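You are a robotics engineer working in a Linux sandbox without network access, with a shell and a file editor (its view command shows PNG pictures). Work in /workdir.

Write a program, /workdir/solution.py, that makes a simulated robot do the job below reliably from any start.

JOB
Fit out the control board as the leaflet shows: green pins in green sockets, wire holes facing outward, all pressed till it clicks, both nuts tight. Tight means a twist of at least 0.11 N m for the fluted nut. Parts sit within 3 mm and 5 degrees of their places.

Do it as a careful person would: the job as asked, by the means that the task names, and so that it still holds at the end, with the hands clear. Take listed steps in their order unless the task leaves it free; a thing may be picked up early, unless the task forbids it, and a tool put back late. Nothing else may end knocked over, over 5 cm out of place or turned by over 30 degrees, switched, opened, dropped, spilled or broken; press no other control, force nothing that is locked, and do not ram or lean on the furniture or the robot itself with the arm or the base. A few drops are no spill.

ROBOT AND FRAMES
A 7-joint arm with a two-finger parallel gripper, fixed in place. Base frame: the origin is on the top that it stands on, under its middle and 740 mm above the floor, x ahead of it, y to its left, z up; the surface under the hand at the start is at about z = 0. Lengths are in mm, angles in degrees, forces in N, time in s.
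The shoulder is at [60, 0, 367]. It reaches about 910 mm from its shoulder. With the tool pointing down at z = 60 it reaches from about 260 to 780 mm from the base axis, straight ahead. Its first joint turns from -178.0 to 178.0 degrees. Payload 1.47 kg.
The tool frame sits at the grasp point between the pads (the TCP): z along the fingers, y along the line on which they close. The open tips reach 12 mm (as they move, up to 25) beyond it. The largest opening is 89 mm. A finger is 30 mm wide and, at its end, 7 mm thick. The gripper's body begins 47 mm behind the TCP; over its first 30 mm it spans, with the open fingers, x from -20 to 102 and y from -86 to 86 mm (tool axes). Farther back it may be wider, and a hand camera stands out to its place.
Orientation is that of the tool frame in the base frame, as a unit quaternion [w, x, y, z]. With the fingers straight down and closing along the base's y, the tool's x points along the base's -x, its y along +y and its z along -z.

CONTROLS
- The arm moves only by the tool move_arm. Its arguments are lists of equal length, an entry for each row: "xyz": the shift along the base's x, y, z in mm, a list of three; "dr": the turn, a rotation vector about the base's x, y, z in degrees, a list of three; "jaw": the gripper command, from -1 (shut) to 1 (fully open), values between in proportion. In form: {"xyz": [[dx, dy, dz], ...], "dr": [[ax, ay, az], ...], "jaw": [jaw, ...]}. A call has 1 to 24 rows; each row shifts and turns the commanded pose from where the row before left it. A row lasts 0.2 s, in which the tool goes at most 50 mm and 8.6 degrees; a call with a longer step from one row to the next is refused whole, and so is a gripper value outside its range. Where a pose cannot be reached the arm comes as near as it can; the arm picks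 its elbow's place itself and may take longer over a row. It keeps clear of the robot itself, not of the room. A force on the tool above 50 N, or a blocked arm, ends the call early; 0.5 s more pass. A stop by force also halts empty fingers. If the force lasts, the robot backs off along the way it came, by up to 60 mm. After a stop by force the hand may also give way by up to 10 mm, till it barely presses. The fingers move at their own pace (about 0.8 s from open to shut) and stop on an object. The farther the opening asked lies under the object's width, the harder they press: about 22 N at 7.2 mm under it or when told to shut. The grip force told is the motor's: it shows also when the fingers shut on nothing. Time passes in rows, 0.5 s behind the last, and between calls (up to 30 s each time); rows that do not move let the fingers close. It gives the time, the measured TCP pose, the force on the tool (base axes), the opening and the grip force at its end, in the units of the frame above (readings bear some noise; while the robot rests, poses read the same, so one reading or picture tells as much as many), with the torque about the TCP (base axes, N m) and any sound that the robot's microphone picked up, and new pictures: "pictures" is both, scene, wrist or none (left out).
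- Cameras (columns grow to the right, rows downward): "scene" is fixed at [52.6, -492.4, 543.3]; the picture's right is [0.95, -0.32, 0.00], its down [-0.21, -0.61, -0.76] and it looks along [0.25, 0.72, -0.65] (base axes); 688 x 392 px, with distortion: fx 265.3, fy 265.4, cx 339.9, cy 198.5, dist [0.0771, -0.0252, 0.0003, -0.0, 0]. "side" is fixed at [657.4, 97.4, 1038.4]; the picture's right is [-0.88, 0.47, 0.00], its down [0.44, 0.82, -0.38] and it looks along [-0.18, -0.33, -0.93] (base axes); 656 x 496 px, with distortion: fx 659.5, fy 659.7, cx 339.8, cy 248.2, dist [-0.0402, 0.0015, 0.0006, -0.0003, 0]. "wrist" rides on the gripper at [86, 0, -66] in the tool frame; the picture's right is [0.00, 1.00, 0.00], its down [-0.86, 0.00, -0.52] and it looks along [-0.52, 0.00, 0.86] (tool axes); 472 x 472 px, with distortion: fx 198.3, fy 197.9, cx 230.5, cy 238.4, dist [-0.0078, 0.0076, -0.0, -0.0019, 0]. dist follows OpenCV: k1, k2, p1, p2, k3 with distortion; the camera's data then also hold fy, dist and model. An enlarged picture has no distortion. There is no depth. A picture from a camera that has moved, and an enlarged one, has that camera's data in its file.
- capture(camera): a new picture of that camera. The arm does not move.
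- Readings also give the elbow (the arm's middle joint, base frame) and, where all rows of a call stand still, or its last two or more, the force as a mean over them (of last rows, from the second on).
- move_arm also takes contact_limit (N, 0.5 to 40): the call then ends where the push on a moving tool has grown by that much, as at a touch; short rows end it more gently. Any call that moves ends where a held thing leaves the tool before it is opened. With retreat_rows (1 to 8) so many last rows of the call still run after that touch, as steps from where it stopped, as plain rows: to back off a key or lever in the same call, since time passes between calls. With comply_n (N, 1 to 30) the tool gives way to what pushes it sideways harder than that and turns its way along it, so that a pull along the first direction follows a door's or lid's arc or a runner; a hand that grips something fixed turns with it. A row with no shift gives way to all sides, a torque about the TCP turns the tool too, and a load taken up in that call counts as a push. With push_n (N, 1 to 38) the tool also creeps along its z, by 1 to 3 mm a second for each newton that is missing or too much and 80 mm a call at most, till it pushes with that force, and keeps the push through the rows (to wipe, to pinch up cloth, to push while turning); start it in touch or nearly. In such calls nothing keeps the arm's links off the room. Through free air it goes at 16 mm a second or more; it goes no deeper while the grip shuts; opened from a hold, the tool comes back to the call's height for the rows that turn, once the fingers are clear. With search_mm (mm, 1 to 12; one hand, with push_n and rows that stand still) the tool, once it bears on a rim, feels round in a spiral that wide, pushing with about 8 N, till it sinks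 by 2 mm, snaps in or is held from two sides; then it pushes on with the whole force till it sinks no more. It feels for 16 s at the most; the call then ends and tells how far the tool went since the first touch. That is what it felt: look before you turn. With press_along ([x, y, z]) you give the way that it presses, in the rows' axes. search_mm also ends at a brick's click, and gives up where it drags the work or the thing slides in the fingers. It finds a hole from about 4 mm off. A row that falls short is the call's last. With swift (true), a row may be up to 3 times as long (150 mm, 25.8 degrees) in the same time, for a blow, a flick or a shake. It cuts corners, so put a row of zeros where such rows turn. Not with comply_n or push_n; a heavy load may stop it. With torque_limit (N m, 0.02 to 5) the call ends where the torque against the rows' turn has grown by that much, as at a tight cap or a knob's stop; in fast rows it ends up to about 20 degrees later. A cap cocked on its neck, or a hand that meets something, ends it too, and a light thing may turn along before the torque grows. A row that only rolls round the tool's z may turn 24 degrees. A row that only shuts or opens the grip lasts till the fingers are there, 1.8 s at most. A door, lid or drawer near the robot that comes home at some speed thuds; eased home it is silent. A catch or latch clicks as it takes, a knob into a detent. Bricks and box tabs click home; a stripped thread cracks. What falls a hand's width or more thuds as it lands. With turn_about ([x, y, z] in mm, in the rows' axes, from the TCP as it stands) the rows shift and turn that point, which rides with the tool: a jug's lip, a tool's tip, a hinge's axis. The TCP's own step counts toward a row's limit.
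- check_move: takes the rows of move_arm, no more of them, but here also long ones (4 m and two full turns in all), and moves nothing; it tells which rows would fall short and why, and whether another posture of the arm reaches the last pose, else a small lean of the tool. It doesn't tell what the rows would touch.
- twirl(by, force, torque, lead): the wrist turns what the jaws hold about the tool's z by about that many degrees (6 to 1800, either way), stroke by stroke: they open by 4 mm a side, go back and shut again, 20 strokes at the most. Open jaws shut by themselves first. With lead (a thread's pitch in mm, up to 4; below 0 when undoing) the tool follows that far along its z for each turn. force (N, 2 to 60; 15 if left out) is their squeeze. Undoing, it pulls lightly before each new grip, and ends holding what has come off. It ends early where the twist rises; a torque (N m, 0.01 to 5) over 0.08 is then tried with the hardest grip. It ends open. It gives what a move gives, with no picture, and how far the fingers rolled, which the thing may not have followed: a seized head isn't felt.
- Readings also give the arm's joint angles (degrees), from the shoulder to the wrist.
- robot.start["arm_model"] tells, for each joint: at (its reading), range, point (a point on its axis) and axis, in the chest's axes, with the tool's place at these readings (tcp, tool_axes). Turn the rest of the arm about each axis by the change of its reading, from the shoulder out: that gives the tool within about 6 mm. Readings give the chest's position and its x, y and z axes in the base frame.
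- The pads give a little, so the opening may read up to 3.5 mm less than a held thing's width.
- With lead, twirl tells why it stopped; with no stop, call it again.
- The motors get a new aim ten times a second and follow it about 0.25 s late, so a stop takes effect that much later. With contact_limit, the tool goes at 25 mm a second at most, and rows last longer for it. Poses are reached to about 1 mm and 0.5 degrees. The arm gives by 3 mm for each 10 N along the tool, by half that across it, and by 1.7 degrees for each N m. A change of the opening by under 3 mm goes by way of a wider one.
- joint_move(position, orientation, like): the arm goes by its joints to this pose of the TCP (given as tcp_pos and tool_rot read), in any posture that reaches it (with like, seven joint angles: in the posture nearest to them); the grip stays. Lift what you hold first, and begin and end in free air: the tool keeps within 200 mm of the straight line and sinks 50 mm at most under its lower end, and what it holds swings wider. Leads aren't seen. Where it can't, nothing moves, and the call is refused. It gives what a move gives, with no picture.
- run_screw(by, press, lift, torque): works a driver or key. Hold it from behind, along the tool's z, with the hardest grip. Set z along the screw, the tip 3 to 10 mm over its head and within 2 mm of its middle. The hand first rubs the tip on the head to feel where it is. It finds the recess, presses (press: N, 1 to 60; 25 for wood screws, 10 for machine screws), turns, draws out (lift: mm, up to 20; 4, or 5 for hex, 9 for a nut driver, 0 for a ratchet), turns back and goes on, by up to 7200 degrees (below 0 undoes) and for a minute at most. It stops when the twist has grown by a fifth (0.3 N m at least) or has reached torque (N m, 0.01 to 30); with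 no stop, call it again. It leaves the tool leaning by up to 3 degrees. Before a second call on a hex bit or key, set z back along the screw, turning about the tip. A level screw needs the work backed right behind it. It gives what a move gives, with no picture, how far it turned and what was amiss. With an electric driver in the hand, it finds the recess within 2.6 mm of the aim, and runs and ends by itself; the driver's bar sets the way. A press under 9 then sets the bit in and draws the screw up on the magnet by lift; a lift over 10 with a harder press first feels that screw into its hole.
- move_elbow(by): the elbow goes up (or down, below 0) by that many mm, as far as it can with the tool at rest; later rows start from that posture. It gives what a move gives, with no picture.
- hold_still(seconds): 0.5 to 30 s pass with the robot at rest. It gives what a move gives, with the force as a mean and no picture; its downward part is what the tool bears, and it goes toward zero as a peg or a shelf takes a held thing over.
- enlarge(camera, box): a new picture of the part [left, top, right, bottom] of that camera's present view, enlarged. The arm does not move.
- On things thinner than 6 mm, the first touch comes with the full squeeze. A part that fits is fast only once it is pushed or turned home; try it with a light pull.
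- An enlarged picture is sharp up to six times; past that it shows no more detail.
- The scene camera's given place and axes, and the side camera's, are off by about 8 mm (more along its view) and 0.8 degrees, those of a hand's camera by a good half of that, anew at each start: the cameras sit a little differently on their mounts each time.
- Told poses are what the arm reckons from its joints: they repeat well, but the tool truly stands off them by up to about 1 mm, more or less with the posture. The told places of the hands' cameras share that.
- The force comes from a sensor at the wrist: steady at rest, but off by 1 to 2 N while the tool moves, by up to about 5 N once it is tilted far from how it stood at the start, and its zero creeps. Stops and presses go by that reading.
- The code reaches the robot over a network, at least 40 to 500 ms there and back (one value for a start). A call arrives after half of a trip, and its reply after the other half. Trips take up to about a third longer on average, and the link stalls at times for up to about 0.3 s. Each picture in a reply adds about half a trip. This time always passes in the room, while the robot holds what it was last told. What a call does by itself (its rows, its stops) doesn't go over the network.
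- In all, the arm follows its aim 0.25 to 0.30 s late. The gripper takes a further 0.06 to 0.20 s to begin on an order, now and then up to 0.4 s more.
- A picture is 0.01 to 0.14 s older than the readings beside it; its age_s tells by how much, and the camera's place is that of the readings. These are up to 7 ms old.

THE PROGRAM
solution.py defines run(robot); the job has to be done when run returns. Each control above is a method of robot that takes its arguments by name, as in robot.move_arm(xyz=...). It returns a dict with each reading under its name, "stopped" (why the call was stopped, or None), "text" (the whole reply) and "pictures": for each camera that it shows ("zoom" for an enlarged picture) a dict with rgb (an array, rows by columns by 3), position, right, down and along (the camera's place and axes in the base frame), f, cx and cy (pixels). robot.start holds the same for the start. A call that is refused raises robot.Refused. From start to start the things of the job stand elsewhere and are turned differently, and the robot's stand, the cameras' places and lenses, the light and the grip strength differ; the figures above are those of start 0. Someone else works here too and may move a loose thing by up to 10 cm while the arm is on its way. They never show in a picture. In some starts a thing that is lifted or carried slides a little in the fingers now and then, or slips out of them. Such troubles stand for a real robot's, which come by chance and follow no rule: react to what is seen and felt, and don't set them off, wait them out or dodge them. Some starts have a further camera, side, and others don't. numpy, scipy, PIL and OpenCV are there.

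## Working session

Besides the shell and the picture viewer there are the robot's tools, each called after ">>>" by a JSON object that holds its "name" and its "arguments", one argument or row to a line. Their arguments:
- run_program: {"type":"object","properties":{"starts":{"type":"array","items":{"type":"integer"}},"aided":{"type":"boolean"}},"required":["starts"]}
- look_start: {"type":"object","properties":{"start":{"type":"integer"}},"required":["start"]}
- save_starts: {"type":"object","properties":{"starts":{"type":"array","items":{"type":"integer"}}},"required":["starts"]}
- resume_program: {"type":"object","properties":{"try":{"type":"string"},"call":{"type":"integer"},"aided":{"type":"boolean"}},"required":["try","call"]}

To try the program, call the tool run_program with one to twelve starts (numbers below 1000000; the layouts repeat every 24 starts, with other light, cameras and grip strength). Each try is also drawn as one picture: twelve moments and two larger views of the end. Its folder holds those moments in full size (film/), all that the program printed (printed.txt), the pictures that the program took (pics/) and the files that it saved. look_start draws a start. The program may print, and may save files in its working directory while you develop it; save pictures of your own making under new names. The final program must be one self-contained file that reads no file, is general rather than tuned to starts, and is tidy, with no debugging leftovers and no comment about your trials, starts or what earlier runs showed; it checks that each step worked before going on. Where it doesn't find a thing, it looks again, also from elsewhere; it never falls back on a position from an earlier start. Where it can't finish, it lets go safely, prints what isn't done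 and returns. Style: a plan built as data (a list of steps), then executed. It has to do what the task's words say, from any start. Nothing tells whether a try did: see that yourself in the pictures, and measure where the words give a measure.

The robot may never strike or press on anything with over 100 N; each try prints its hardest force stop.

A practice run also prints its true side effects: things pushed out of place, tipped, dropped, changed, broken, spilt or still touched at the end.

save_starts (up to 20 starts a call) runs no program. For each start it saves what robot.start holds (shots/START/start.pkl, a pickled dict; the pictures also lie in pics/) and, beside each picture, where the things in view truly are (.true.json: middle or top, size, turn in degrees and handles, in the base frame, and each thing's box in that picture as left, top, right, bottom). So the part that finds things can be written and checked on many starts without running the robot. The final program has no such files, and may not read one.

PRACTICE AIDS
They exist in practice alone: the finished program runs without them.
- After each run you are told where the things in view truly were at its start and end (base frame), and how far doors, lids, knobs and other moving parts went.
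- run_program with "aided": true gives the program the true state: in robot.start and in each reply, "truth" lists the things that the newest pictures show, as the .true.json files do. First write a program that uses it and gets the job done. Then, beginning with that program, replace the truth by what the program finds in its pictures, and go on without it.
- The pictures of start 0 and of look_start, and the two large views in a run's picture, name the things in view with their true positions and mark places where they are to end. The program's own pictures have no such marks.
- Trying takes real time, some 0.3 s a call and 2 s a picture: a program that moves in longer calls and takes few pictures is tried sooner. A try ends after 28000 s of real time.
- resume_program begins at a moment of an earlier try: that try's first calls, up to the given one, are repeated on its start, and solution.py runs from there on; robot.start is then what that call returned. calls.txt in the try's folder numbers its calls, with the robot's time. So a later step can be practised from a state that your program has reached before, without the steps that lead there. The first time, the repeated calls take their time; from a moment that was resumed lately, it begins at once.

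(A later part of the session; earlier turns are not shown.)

```bash
cd /workdir && wc -l src/*.py && ls runs | tail -20
```

```text
    73 src/a_geom.py
    29 src/b_colour.py
    69 src/b_shape.py
   121 src/c_models.py
   157 src/d_vision.py
   168 src/dx_find.py
   157 src/e_arm.py
    69 src/f_eye.py
   110 src/g_kinds.py
   268 src/h_room.py
   333 src/i_scout.py
   275 src/j_hand.py
   280 src/k_fit.py
    47 src/l_plan.py
  2156 total
023_start4
023_start9
024_start0
024_start3
024_start4
025_start0
025_start3
025_start4
026_start0
026_start4
027_start0
027_start7
028_start0
028_start1
028_start2
028_start3
029_start26
029_start28
029_start30
029_start32
```

```bash
cd /workdir && cat src/k_fit.py
```

```text
# ---------------------------------------------------------------- fitting parts

TIGHT, THREAD_PITCH, STROKE, NUT_WIDTH = 0.15, 0.8, 160, 20.7
SEARCH_RADII = 1.5, 2, 3
TRIES = 20


class Step:
    """A part to be fitted.

    seat: its pose on the board. rise: how far above that it first meets its socket or stud.
    put: brings the held part there. fasten: makes it fast once it stands there, if it needs that.
    """

    def __init__(self, name, kind, seat, rise, put, fasten=None):
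        self.name, self.kind, self.seat, self.rise, self.put, self.fasten = name, kind, seat, rise, put, fasten


class Fitter(Hand):
    """Carries out the steps of the plan, and tries again where one goes wrong."""

    def check_place(self, step, slack):
        self.check_board((self.room.board @ step.seat)[:3, 3] + step.rise * UP, max(55, step.kind.body.radius + 10), slack)

    def line_up(self, step, seat):
        """Brings the held part to just above its place; gives the height of the TCP when it is home."""
        hold, room = self.hold, self.room
        for gap, slack, tries in ((7, 5, 1), (3, 2, 6)):
            self.check_room(room.board @ seat)
            self.check_place(step, slack)
            self.feel_way(hold.tool_for(room.board @ shift(z=step.rise + gap) @ seat), tries)
        return hold.tool_for(room.board @ seat)[2, 3]

    def height_left(self, seat, slack):
        """How far the held part still is above its seat; endlessly far if it has gone aside by more than the slack."""
        if not self.arm.clicked:
            self.arm.wait()
        if self.arm.clicked:
            return 0.0
        self.check_hold()
        offset = (inv(self.room.board @ seat) @ self.arm.pose @ self.hold.pose)[:3, 3]
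        return max(offset[2], 0.0) if norm(offset[:2]) < slack else np.inf

    def lower_in(self, step, seat, force, bite=2, slack=3.5, must_click=False):
        """Lowers the held part into its socket or onto its stud, at least by the bite, and lets go.

        Where it lands on the rim it is pushed, then made to feel round, then lined up anew.
        """
        arm, rim = self.arm, step.rise - bite
        self.hover(self.hold.tool_for(self.room.board @ seat))
        for radius in SEARCH_RADII:
            home = self.line_up(step, seat)
            self.lower(home - 5, force)
            if rim < self.height_left(seat, slack) < np.inf:
                arm.wait(6, push_n=force, press_along=[0, 0, -1])
                if rim < self.height_left(seat, slack) < np.inf:
                    arm.wait(4, push_n=force, press_along=[0, 0, -1], search_mm=radius)
                if not arm.clicked:
                    self.lower(home - 5, force / 2)
                if not arm.clicked:
                    self.check_place(step, 6)
            if must_click and not arm.clicked:
                self.lower(home - 7, force + 4)
            left = self.height_left(seat, slack)
            if arm.clicked or left < rim and (not must_click or radius == SEARCH_RADII[-1]):
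                return self.let_go(self.room.board @ shift(z=left) @ seat)
            if arm.move(shift(z=home + step.rise + 12 - arm.pose[2, 3]) @ arm.pose, pace=2, contact_limit=8):
                break
        raise Trouble("the part found no way in")

    def click_on(self, step, seat):
        self.lower_in(step, seat, 9, must_click=True)

    def push_on(self, step, seat):
        self.lower_in(step, seat, 14, must_click=True)

    def plug_in(self, step, seat):
        self.lower_in(step, seat, 9)

    def slip_on(self, step, seat):
        self.lower_in(step, seat, 5, bite=10, slack=7)

    def press_home(self, step, thing):
        """Presses on the part's top with the fingertips, unless it has clicked already."""
        arm, body = self.arm, step.kind.body
        if arm.clicked:
            return
        opening = max(0.0, 2 * body.high[:2].min() - 16)
        thing.pose = self.room.board @ step.seat
        tops = [shift(z=body.high[2] + tip_reach(opening)) @ turn(z=yaw) @ TOOL_DOWN for yaw in (0, 180, 25, -25, 155, -155)]
        top = next((top for top in tops if self.has_room(shift(z=3) @ thing.pose @ top, opening, opening)), None)
        if top is None:
            raise Trouble("there is no room to press the part")
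        arm.grip(opening)
        self.hover(thing.pose @ top)
        self.check_board(thing.pose[:3, 3], 55, 3)
        tool = self.room.board @ step.seat @ top
        self.feel_way(shift(z=step.rise + 3) @ tool, tries=3)
        self.lower(tool[2, 3] - 7, 14)
        if not arm.clicked:
            self.lower(tool[2, 3] - 10, 20)
        self.draw_back()
        if not (thing.has_clicked or "snap" in arm.sounds):
            raise Trouble("the part did not click home")

    def has_turning_room(self, tool):
        sweep = [turned_about(tool[:3, 3], z=-yaw) @ tool for yaw in range(-10, STROKE + 20, 20)]
        return self.room.posture(*sweep) is not None and all(self.has_room(pose, NUT_WIDTH + 10, NUT_WIDTH + 12) for pose in sweep)

    def turned_for_strokes(self, step, tool):
        """The nut's seat, turned so that the tool (a pose in the nut's frame) has room for whole strokes from there."""
        seats = [step.seat @ turn(z=yaw) for yaw in range(0, 360, 15)]
        seats.sort(key=lambda seat: norm(six_of(inv(self.arm.pose) @ self.room.board @ seat @ tool)[3:]))
        seat = next((seat for seat in seats if self.has_turning_room(self.room.board @ shift(z=2) @ seat @ tool)), None)
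        if seat is None:
            raise Trouble("there is no room to turn the nut")
        return seat

    def start_thread(self, step, _):
        """Sets the held nut on its stud and gives it a first turn under a light push."""
        arm, hold = self.arm, self.hold
        seat = self.turned_for_strokes(step, inv(hold.pose))
        self.hover(hold.tool_for(self.room.board @ seat))
        self.lower(self.line_up(step, seat), 3)
        if not self.is_holding():
            raise Trouble("the nut has slipped out of the fingers")
        place = self.room.board @ shift(z=step.rise - 1) @ seat
        arm.rows(np.zeros((20, 3)), [[0, 0, -STROKE / 20]] * 20, push_n=4, turn_about=((place - arm.pose)[:3, 3] * [1, 1, 0]).tolist())
        self.let_go(place @ turn(z=-STROKE))

    def tighten(self, step, thing):
        """Runs the nut down its stud till the twist has risen to what is asked."""
        grip = shift(z=4.5 + tip_reach(NUT_WIDTH)) @ TOOL_DOWN
        for _ in range(4):
            seat = self.turned_for_strokes(step, grip)
            self.arm.grip(NUT_WIDTH + 10)
            self.hover(self.room.board @ seat @ grip)
            self.height_seen(step, thing)
            self.feel_way(shift(z=15) @ self.room.board @ seat @ grip)
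            self.feel_way(self.room.board @ seat @ grip, tries=3)
            tight = self.arm.twirl(1300, TIGHT, THREAD_PITCH)
            self.draw_back()
            if tight:
                return
        raise Trouble("the nut did not get tight")

    def height_seen(self, step, thing):
        """How far above its seat the part is seen to stand."""
        room, body = self.room, step.kind.body
        self.check_board((room.board @ step.seat)[:3, 3], max(55, body.radius + 10), 5)
        seat = room.board @ step.seat
        view, others = self.look_at(body, seat), self.scene(thing)
        guesses = product((0, 4), (0, 12, 24)) if step.kind is NUT else [(0, 0)]
        best = max((sight(body, seat @ shift(z=height) @ turn(z=yaw), view, [0.5, 0.5, 2, 1, 1, 3], others) for height, yaw in guesses),
                   key=Sighting.merit)
        if best.merit() < (0.35 if thing.has_clicked else 0.65):
            raise Trouble("the part is not seen in its place")
        return best.pose[2, 3] - seat[2, 3]

    def standing_in(self, step):
        """The loose part that is seen to stand in the step's place, unless it has been tried enough to make it fast."""
        room, body = self.room, step.kind.body
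        for thing in [thing for thing in room.loose if thing.kind is step.kind and thing.tries < 2]:
            if norm((thing.middle() - (room.board @ step.seat)[:3, 3])[:2]) < 8 and self.scout.look_down_on(thing.middle(), 60, 220):
                self.check_board(thing.middle(), 70, 5)
                self.look_again(thing, 4)
                offsets = [six_of(inv(room.board @ step.seat @ alike) @ thing.pose) for alike in step.kind.symmetries]
                if any(norm(offset[:2]) < 1.6 and norm(offset[3:5]) < 8 and abs(offset[5]) < 20 for offset in offsets):
                    return thing
        return None

    def choose(self, step):
        """The part to take for a step, and how; one that lies on the board comes first."""
        room = self.room
        if all(thing.kind is not step.kind for thing in room.loose):
            if not any(self.scout.seek(step.kind, room.board[:3, 3], aside) for aside in (12, -12)):
                raise Defeat(f"no {step.kind.name} was found")
        things = [thing for thing in room.loose if thing.kind is step.kind]
        things = list(filter(room.is_on_board, things)) or things
        things.sort(key=lambda thing: abs(norm(thing.middle() - self.arm.kinematics.foot) - 500))
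        for shunned, share, thing in product([self.shunned, ()] if self.shunned else [()], (1, 0.6), things):
            carry = None if thing.askew else Planner(room, thing, step.seat, share * step.kind.firm, shunned).first_carry()
            if carry:
                return thing, carry
        for thing in things:
            carry = Planner(room, thing, step.seat, 0, self.shunned).rough_carry()
            if carry:
                return thing, carry
        self.drag_clear(things[0])
        for thing in things:
            self.lose(thing)
        raise Trouble(f"the {step.kind.name} could not be gripped where it lay")

    def fetch(self, step):
        """Takes a part to the step's place, with a new grip on the way where that is needed."""
        for _ in range(8):
            thing, carry = self.choose(step)
            if not self.pick_up(thing, carry):
                continue
            if self.heed_pops():
                raise Trouble("a fitted part has come loose")
            if carry.goal is None:
                self.lay_aside()
                self.seek_lost()
            elif carry.goal.onward:
                self.set_down(carry.goal.pose, carry.goal.rest)
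            else:
                self.arm.sounds.clear()
                step.put(self, step, inv(self.room.board) @ carry.goal.pose)
                return thing
        raise Trouble("the part could not be brought into a fit grip")

    def heed_pops(self):
        """Where something was heard to come loose, the clicked parts next to the fingers count as loose again."""
        room, before = self.room, len(self.room.fitted)
        while self.arm.pops:
            fingers = KDTree(self.arm.pops.pop())
            for step in [step for step in room.fitted if step.fasten is Fitter.press_home]:
                if fingers.query(apply(room.board @ step.seat, step.kind.body.outline))[0].min() < 5:
                    room.fitted.remove(step)
                    room.loose.append(Thing(step.kind, room.board @ step.seat, has_clicked=True))
        return len(room.fitted) < before

    def attempt(self, step):
        self.arm.sounds.clear()
        thing = self.standing_in(step) or self.fetch(step)
        thing.tries += 1
        if step.fasten:
            step.fasten(self, step, thing)
        thing.has_clicked |= "snap" in self.arm.sounds
        if self.height_seen(step, thing) > 2.5:
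            raise Trouble("the part stands too high")
        self.room.loose.remove(thing)
        self.room.fitted.append(step)
        self.shunned.clear()

    def seek_lost(self):
        while self.lost:
            thing = self.lost.pop()
            self.scout.seek(thing.kind, thing.middle() * [1, 1, 0])

    def recover(self):
        self.free_hand()
        self.scout.follow_board()
        self.seek_lost()

    def still_to_do(self, plan):
        self.heed_pops()
        return [step for step in plan if step not in self.room.fitted]

    def work_through(self, plan):
        failures, upset = Counter(), False
        while self.still_to_do(plan):
            step = self.still_to_do(plan)[0]
            try:
                if upset:
                    self.recover()
                self.attempt(step)
                upset = False
            except Trouble as trouble:
                print(f"{step.name}: {trouble}")
                self.shunned.append(self.aim)
                failures[step], upset = failures[step] + 1, True
                if failures[step] == TRIES:
                    raise Defeat(f"{step.name} failed {TRIES} times") from trouble

    def withdraw(self):
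        """Leaves the hand empty and clear of the board."""
        for _ in range(3):
            try:
                self.free_hand()
                return self.scout.travel(self.scout.station(self.scout.bearing, DOWNWARD))
            except Trouble as trouble:
                print(f"withdrawing: {trouble}")
                self.shunned.append(self.aim)
        if self.is_holding():
            self.lower(15, 2.5)
            self.let_go(self.arm.pose @ self.hold.pose)
```

```bash
cd /workdir && cat src/j_hand.py src/e_arm.py
```

```text
# ---------------------------------------------------------------- picking up and setting down

SQUEEZE, DRAG = 8.0, 30.0
AT_REST, PROPPED, ASKEW = [3, 3, 0.02, 0.05, 0.05, 4], [3, 3, 0.5, 4, 4, 4], [3, 3, 3, 8, 8, 4]


class Hold:
    """A part in the fingers: its pose in the tool frame, as first taken and as it is now; and the tries to put it back."""

    def __init__(self, thing, width, pose, marks):
        self.thing, self.body, self.width, self.marks = thing, thing.kind.body, width, marks
        self.taken, self.pose, self.tries = pose, pose, 0

    def span(self):
        """The opening that clears the whole part."""
        return 2 * np.abs(apply(self.pose, self.body.points)[:, 1]).max()

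    def tool_for(self, pose):
        return pose @ inv(self.pose)


def farthest_shift(body, before, after):
    return norm(apply(before, body.points) - apply(after, body.points), axis=1).max()


class Hand:
    """Takes parts from the bench and moves them about, by sight and touch.

    aim: the pose that the hand last made for. shunned: the latest aims that ended in trouble.
    """

    def __init__(self, robot):
        self.arm = Arm(robot)
        self.eye, self.room = Eye(robot, self.arm), Room(self.arm.kinematics)
        self.scout, self.hold, self.lost = Scout(self.arm, self.eye, self.room), None, []
        self.aim, self.shunned = self.arm.pose, deque(maxlen=2)

    def scene(self, without=None):
        return [(fingers_body(self.arm.opening), self.arm.pose)] + self.room.scene(without)

    def look_at(self, body, pose, margin=5):
        return self.eye.look(apply(pose, body.middle), 1.15 * body.radius + margin)

    def has_room(self, tool, width, opening, without=None):
        """Whether the hand can get to a pose along its own axis without touching anything."""
        points = self.room.obstacles(without) - [0, 0, 0, 0.8]
        return (room_ahead(tool, hand_boxes(width, opening), points, 0, np.zeros(1), DRAW_BACK)[0] > -1
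                and self.room.posture(tool, hover_over(tool)) is not None)

    def hover(self, tool):
        self.aim, joints = tool, self.room.posture(tool, hover_over(tool))
        if joints is None:
            raise Trouble("the place is out of reach")
        self.scout.travel(hover_over(tool), joints, self.hold and apply(self.hold.pose, self.hold.body.points))

    def feel_way(self, goal, tries=1):
        """Goes to a goal close by and stops at any touch; further tries work against the play of the joints."""
        for tried in range(tries):
            if self.arm.move(goal, pace=5, contact_limit=4):
                raise Trouble(f"the hand was stopped: {self.arm.reading['stopped']}")
            askew = np.radians(six_of(goal @ inv(self.arm.pose))[5]) * (self.hold.body.radius if self.hold else 0)
            if norm([*(goal - self.arm.pose)[:2, 3], askew]) < 0.4 + 0.08 * tried:
                break

    def lower(self, height, force):
        """Goes down gently to a height of the TCP; True if it met that force on the way."""
        return self.arm.move(shift(z=height - self.arm.pose[2, 3]) @ self.arm.pose, pace=0.8, contact_limit=force) is not None

    def draw_back(self):
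        away = hover_over(self.arm.pose)
        if not self.arm.move(self.arm.pose @ shift(z=-25), pace=5, contact_limit=8):
            self.arm.move(away)

    def check_board(self, point, radius, slack):
        room, hold = self.room, self.hold
        view = self.eye.look(point, radius)
        others = self.scene()[:1] + room.scene()[1:] + ([(hold.body, self.arm.pose @ hold.pose)] if hold else [])
        sighting = sight_board(room.board, view, [2, 2, 0.04, 0.1, 0.1, 0.7], others, slack)
        if sighting.merit() < 0.47 or sighting.agreement < 0:
            raise Trouble("the board is not where it was seen")
        room.move_board(sighting.pose)

    def look_again(self, thing, slack):
        """Brings the pose of a loose part up to date; with much slack it may also have tilted, turned or toppled."""
        kind, body = thing.kind, thing.kind.body
        view, others = self.look_at(body, thing.pose, 2 * slack), self.scene(thing)
        best = sight(body, thing.pose, view, PROPPED if thing.askew else AT_REST, others, slack)
        if slack > 3:
            level = shift(z=apply(thing.pose, body.points)[:, 2].min() - BENCH_TOP) if self.room.is_on_board(thing) else np.eye(4)
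            rests = [level @ rest for rest in (kind.rests[:1] if best.quality > 0.6 else kind.rests)]
            rival = search(body, rests, view, thing.middle(), 2 * slack, others)
            best = rival if rival.merit() > best.merit() + 0.08 else best
            rival = sight(body, best.pose, view, ASKEW, others)
            propped = angle_between(rival.pose[2, :3], best.pose[2, :3]) > 2.5 or rival.pose[2, 3] > best.pose[2, 3] + 2
            if propped and rival.merit() > best.merit() + 0.12:
                best, thing.askew = rival, True
        if best.quality < 0.6 and not best.is_convincing():
            self.lose(thing)
            raise Trouble(f"the {kind.name} is not where it was expected")
        thing.pose = best.pose

    def pick_up(self, thing, carry):
        """Takes a part with the planned grip; False if it lies otherwise than the plan assumed."""
        arm, body, planned = self.arm, thing.kind.body, thing.pose
        self.hover(planned @ carry.tool)
        arm.grip(carry.opening)
        if self.room.is_on_board(thing):
            self.check_board(thing.middle(), 70, 5)
        self.look_again(thing, 4)
        if farthest_shift(body, planned, thing.pose) > 3 + 0.05 * body.radius:
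            return False
        self.feel_way(thing.pose @ carry.tool @ shift(z=-28))
        self.look_again(thing, 2)
        self.close_on(thing, carry)
        lifted = hover_over(arm.pose)
        if arm.move(shift(z=LIFT) @ arm.pose, pace=5, contact_limit=8) or arm.move(lifted, pace=15) or not self.is_holding():
            raise Trouble(f"the {thing.kind.name} did not come up with the hand")
        return True

    def close_on(self, thing, carry):
        arm, body = self.arm, thing.kind.body
        goal, bottom = thing.pose @ carry.tool, apply(thing.pose, body.points)[:, 2].min()
        for perch in self.room.perches(thing.kind):
            if norm(perch[:3, 3] - thing.middle()) < 8:
                goal = goal @ shift(y=np.clip(apply(inv(goal), perch[:3, 3])[1], -2, 2))
        line_of_sight = self.eye.camera(arm.pose)[:3, 3] - thing.middle()
        self.feel_way(shift(z=3) @ goal, tries=3)
        on_bench = bottom < 2 and fingertip_height(goal, carry.width) < bottom + 1.5
        if self.lower(goal[2, 3] - (2.5 if on_bench else 0), 2.5):
            if arm.pose[2, 3] > goal[2, 3] + 2.5:
                raise Trouble("the fingers were stopped short of the part")
            if on_bench:
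                higher = fingertip_height(arm.pose, arm.opening) - bottom
                felt = shift(*line_of_sight * higher / line_of_sight[2])
                thing.pose, goal = felt @ thing.pose, felt @ goal
            arm.move(shift(z=0.2 + tip_reach(carry.width) - tip_reach(arm.opening)) @ arm.pose)
        arm.grip(carry.width - SQUEEZE)
        if not -3.5 < arm.opening - carry.width < 2:
            arm.grip(carry.opening)
            raise Trouble(f"the fingers did not close on the {thing.kind.name} as planned")
        view, others = self.look_at(body, thing.pose), self.scene(thing)
        centred = carry.tool @ motion(six_of(inv(goal) @ arm.pose) * [1, 0, 1, 0, 1, 0])
        standing = sight(body, arm.pose @ inv(centred), view, [1.5, 1.5, 0.03, 0.1, 0.1, 0.3], others, 1.5)
        marks = edge_marks(body, standing.pose, view, others[0], self.room.board_scene())
        self.room.loose.remove(thing)
        self.hold = Hold(thing, arm.opening, inv(arm.pose) @ standing.pose, marks)

    def drags(self, thing):
        """Poses of the shut hand with a fingertip's edge on the part, each with a shift toward more room; the best first."""
        body, points, foot = thing.kind.body, self.room.obstacles(thing), self.arm.kinematics.foot
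        outline = apply(thing.pose, body.outline)
        top = np.r_[apply(thing.pose, body.weight)[:2], outline[:, 2].max()]
        walls = KDTree(points[points[:, 2] > min(outline[:, 2].min() + 2, PCB_TOP), :2])

        def merit(way):
            space = [min(walls.query((outline + part * way)[:, :2])[0].min(), 15) for part in (0.15, 0.3, 0.6, 1)]
            return sum(space) - 0.1 * abs(norm(top + way - foot) - 500)

        for way, lean, yaw in product(sorted(ring(0, DRAG), key=merit)[:-6:-1], (30, -30, 50), (180, 140, 220, 100, 260, 50, 310, 0)):
            tool = shift(*top) @ turn(z=heading(top - foot) + yaw) @ turn(y=lean) @ TOOL_DOWN @ shift(15 * np.sign(lean), 0, -tip_reach(0))
            if not is_like(tool, self.shunned) and all(self.has_room(shift(*part * way) @ tool, 0, 0, thing) for part in (0, 0.5, 1)):
                yield tool, way

    def drag_clear(self, thing):
        """Drags a part that can't be gripped where it lies; it is to be looked for again afterwards."""
        arm, planned = self.arm, thing.middle()
        for tool, way in islice(self.drags(thing), 1):
            self.hover(tool)
            arm.grip(FULL_OPENING / 2)
            self.look_again(thing, 4)
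            if norm(thing.middle() - planned) < 4:
                tool = shift(*thing.middle() - planned) @ tool
                arm.grip(0)
                self.feel_way(shift(z=6) @ tool, tries=2)
                if self.lower(tool[2, 3] - 6, 2):
                    arm.rows([way / 15] * 15, np.zeros((15, 3)), push_n=3, press_along=[0, 0, -1], contact_limit=5)
                self.draw_back()

    def is_holding(self):
        return self.hold is not None and self.arm.opening > self.hold.width - 0.75 * SQUEEZE

    def check_hold(self):
        """Looks how the part sits in the fingers; True if it has slid, and then the hold is brought up to date."""
        arm, hold = self.arm, self.hold
        if not self.is_holding():
            raise Trouble(f"the {hold.thing.kind.name} has slipped out of the fingers")
        view = self.look_at(hold.body, arm.pose @ hold.taken)
        points = apply(arm.pose, hold.marks.points)
        shown = cast(self.room.board_scene(), view, view.project(points))[0] > view.depth(points) + 3
        if shown.sum() > 20:
            slide, gain = slide_of(Marks(hold.marks.points[shown], hold.marks.normals[shown]), view, arm.pose)
            hold.pose = slide @ hold.taken if gain > 0.1 else hold.taken
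        return farthest_shift(hold.body, hold.taken, hold.pose) > 1

    def give_up_hold(self, pose):
        thing, self.hold = self.hold.thing, None
        thing.pose, thing.askew, thing.tries, thing.has_clicked = pose, False, 0, False
        self.room.loose.append(thing)

    def let_go(self, pose, opening=0.0):
        self.arm.grip(max(opening, self.hold.width + FINGER_PLAY))
        self.give_up_hold(pose)
        self.draw_back()

    def check_room(self, pose):
        """Makes sure that the part is still held so that it can be brought to a pose."""
        hold = self.hold
        if self.check_hold() and not self.has_room(shift(z=1) @ hold.tool_for(pose), hold.width, hold.width + FINGER_PLAY):
            raise Trouble("the part has slid too far in the fingers")

    def set_down(self, pose, rest):
        """Lets the held part go in a pose, from which it is to come to rest in another or the same."""
        hold, fall = self.hold, inv(pose) @ rest
        self.hover(hold.tool_for(pose))
        if self.room.is_over_board(pose[:3, 3], 3):
            board = self.room.board
            self.check_board(pose[:3, 3], 70, 5)
            pose = self.room.board @ inv(board) @ pose
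        self.check_room(pose)
        goal = hold.tool_for(pose)
        self.feel_way(shift(z=LIFT) @ goal)
        self.feel_way(shift(z=6) @ goal, tries=3)
        self.lower(goal[2, 3] - 4, 2.5)
        if self.arm.pose[2, 3] > goal[2, 3] + 4:
            raise Trouble("the hand was stopped before the part was down")
        self.let_go(pose @ fall, hold.span() + 4)
        self.look_again(hold.thing, 4)

    def spare_stands(self):
        """Poses in which the held part can be set down: where it lay, on a terminal block or at a spare spot."""
        room, hold, kind = self.room, self.hold, self.hold.thing.kind
        poses = [] if room.is_on_board(hold.thing) else [hold.thing.pose]
        poses += [perch @ turn(z=yaw) @ kind.rests[0] @ alike for perch, alike, yaw in product(room.perches(kind), kind.symmetries, (0, 180))]
        poses += [shift(*spot) @ turn(z=yaw) @ rest @ alike
                  for rest, spot, alike, yaw in product(kind.rests, room.spare_spots(), kind.symmetries, range(0, 360, 45))]
        for pose in poses:
            tool = hold.tool_for(pose)
            if tool[2, 2] < -0.3 and abs(tool[2, 1]) < 0.3 and fingertip_height(tool, hold.width) > -1.5:
                if not is_like(tool, self.shunned) and self.has_room(shift(z=3) @ tool, hold.width, hold.width + FINGER_PLAY):
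                    yield pose

    def lay_aside(self):
        """Lowers the hand onto the bench at a spare spot and opens it, however the part sits in the fingers."""
        for spot, yaw in product(self.room.spare_spots(), (180, 135, 225, 90, 270)):
            tool = shift(*spot + 60 * UP) @ turn(z=heading(spot - self.arm.kinematics.foot) + yaw) @ TOOL_DOWN
            if self.has_room(tool, self.hold.width, FULL_OPENING):
                self.hover(tool)
                self.feel_way(tool)
                self.lower(15, 2.5)
                thing = self.hold.thing
                self.let_go(self.arm.pose @ self.hold.pose, FULL_OPENING / 2)
                return self.lose(thing)
        raise Trouble("there is no room to lay the part aside")

    def lose(self, thing):
        self.room.loose.remove(thing)
        self.lost.append(thing)

    def free_hand(self):
        """Gets the hand clear and empty."""
        arm, hold = self.arm, self.hold
        if self.is_holding():
            if arm.move(shift(z=max(0.0, 135 - arm.pose[2, 3])) @ arm.pose, pace=5, contact_limit=8) and self.is_holding():
                return self.let_go(arm.pose @ hold.pose)
        if self.is_holding():
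            hold.tries += 1
            pose = next(self.spare_stands(), None) if hold.tries <= 2 else None
            return self.lay_aside() if pose is None else self.set_down(pose, pose)
        if hold:
            self.give_up_hold(arm.pose @ hold.pose)
            self.lose(hold.thing)
        if arm.pose[2, 3] < 120:
            self.draw_back()


# ---------------------------------------------------------------- the arm

def pose_of_reading(reading):
    w, x, y, z = reading["tool_rot"]
    pose = shift(*reading["tcp_pos"])
    pose[:3, :3] = Rotation.from_quat([x, y, z, w]).as_matrix()
    return pose


def pose_of_camera(picture):
    pose = shift(*picture["position"])
    pose[:3, :3] = Rotation.from_matrix(np.c_[picture["right"], picture["down"], picture["along"]]).as_matrix()
    return pose


def jaw_for(opening):
    return float(np.clip(2 * opening / FULL_OPENING - 1, -1, 1))


class Kinematics:
    """The arm's joints, after the model that the robot gives of itself."""

    def __init__(self, start):
        model, chest = start["arm_model"], np.array(start["chest position"])
        self.at, self.range = np.array(model["at"]), np.array(model["range"])
        self.points, self.axes = np.array(model["point"]) + chest, np.array(model["axis"])
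        self.tool = shift(*(model["tcp"] + chest))
        self.tool[:3, :3] = Rotation.from_matrix(np.transpose(model["tool_axes"])).as_matrix()
        self.foot = self.points[0] * [1, 1, 0]

    def forward(self, joints):
        """The tool's pose, and a point on each joint's axis and its direction."""
        turns = Rotation.from_rotvec(self.axes * (joints - self.at)[:, None], degrees=True).as_matrix()
        pose, points, axes = np.eye(4), [], []
        for rotation, point, axis in zip(turns, self.points, self.axes):
            points.append(apply(pose, point))
            axes.append(pose[:3, :3] @ axis)
            pose[:3, 3] += pose[:3, :3] @ (point - rotation @ point)
            pose[:3, :3] = pose[:3, :3] @ rotation
        return pose @ self.tool, np.array(points), np.array(axes)

    def refine(self, goal, joints, margin=6.0):
        """Joint angles near the given ones that put the tool at the goal, or None."""
        low, high = self.range[:, 0] + margin, self.range[:, 1] - margin
        low[3] = 14.0
        for _ in range(40):
            pose, points, axes = self.forward(joints)
            error = np.r_[goal[:3, 3] - pose[:3, 3], 4 * six_of(goal @ inv(pose))[3:]]
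            if norm(error) < 0.3:
                return joints
            slope = np.r_[np.radians(np.cross(axes, pose[:3, 3] - points)).T, 4 * axes.T]
            for _ in range(2):
                change = slope.T @ np.linalg.solve(slope @ slope.T + 0.02 * np.eye(6), error)
                slope = slope * ~((joints <= low) & (change < 0) | (joints >= high) & (change > 0))
            joints = np.clip(joints + change * min(1, 25 / max(np.abs(change).max(), 1e-9)), low, high)
        return None

    def solve(self, goal):
        """An elbow-up posture for the goal, or None."""
        wrist = apply(goal, [0, 0, -247]) - self.foot
        if norm(wrist - self.points[0] * UP) > 730:
            return None
        swing = heading(wrist)
        bend = np.interp(norm(wrist[:2]), [200, 500, 720], [160, 120, 50])
        for roll, pitch in ((0, 45), (0, -45), (80, 45), (-80, 45)):
            joints = np.array([swing, (150 - bend) * 0.6 + 10, 0, bend, roll, pitch, 0.0])
            local = inv(self.forward(joints)[0]) @ goal
            joints[6] = np.clip(heading(local[:2, 0] + [local[1, 1], -local[0, 1]]), -165, 165)
            joints = self.refine(goal, joints)
            if joints is not None and abs(joints[2]) < 70 and joints[5] > -35:
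                return joints
        return None


class Trouble(Exception):
    """Something went wrong in a step; it may be tried again."""


class Defeat(Exception):
    """The work can't go on."""


class Arm:
    """The arm and its gripper, with their latest readings.

    sounds: the snaps and pops heard of late, as parts click home and come loose. pops: where the fingers were at each pop.
    """

    def __init__(self, robot):
        self.robot, self.kinematics = robot, Kinematics(robot.start)
        self.jaw, self.sounds, self.pops = jaw_for(robot.start["gripper_width"]), [], []
        self.note(robot.start)

    @property
    def clicked(self):
        return self.sounds[-1:] == ["snap"]

    def note(self, reading):
        heard = re.findall("snap|pop", reading.get("heard", ""))
        self.sounds += heard
        if "pop" in heard:
            self.pops.append(apply(self.pose, fingers_body(self.opening).outline))
        self.reading, self.pose, self.opening = reading, pose_of_reading(reading), reading["gripper_width"]
        self.joints = np.array(reading["joint angles"])
        return reading

    def rows(self, shifts, turns, **options):
        return self.note(self.robot.move_arm(xyz=np.array(shifts, float).tolist(), dr=np.array(turns, float).tolist(),
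                                             jaw=[self.jaw] * len(shifts), **options))

    def wait(self, count=1, **options):
        return self.rows(np.zeros((count, 3)), np.zeros((count, 3)), **options)

    def grip(self, opening):
        self.jaw = jaw_for(opening)
        self.wait()

    def follow(self, poses, **options):
        """Goes through the poses, one in each row; tells why it was stopped, if it was."""
        steps = [np.r_[b[:3, 3] - a[:3, 3], six_of(b @ inv(a))[3:]] for a, b in zip([self.pose] + poses, poses)]
        for done in range(0, len(steps), 23):
            rows = np.array(steps[done:done + 23] + [np.zeros(6)])
            if self.rows(rows[:, :3], rows[:, 3:], **options)["stopped"]:
                return self.reading["stopped"]
        return None

    def move(self, goal, pace=30.0, **options):
        """Goes straight to the goal at so many mm a row; tells why it was stopped, if it was."""
        way, spin = goal[:3, 3] - self.pose[:3, 3], six_of(goal @ inv(self.pose))[3:]
        parts = np.linspace(0, 1, int(max(norm(way) / pace, norm(spin) / 6)) + 2)[1:]
        return self.follow([shift(*part * way) @ turned_about(self.pose[:3, 3], *part * spin) @ self.pose for part in parts], **options)

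    def twirl(self, angle, torque, lead):
        """Turns what is between the fingers, and leaves them open; True if the twist rose to the torque."""
        stopped = self.note(self.robot.twirl(by=angle, force=15, torque=torque, lead=lead))["stopped"]
        self.jaw = jaw_for(self.opening)
        if stopped and "torque asked for" not in stopped:
            raise Trouble(f"the turning was stopped: {stopped}")
        return bool(stopped)

    def swing(self, joints, goal, splits=2):
        """Goes by the joints, in shorter legs if need be, or else leads the tool along the way that it would take by them."""
        x, y, z, w = Rotation.from_matrix(goal[:3, :3]).as_quat()
        try:
            self.note(self.robot.joint_move(position=goal[:3, 3].tolist(), orientation=[w, x, y, z], like=joints.tolist()))
            stopped = self.reading["stopped"] or self.wait()["stopped"]
        except self.robot.Refused:
            if splits:
                midway = (self.joints + joints) / 2
                self.swing(midway, self.kinematics.forward(midway)[0], splits - 1)
                return self.swing(joints, goal, splits - 1)
            postures = np.linspace(self.joints, joints, int(np.abs(joints - self.joints).sum() / 6) + 3)[1:]
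            stopped = self.follow([self.kinematics.forward(posture)[0] for posture in postures])
        if stopped or norm((goal - self.pose)[:3, 3]) > 10:
            raise Trouble(f"the arm did not get there: {stopped}")
```

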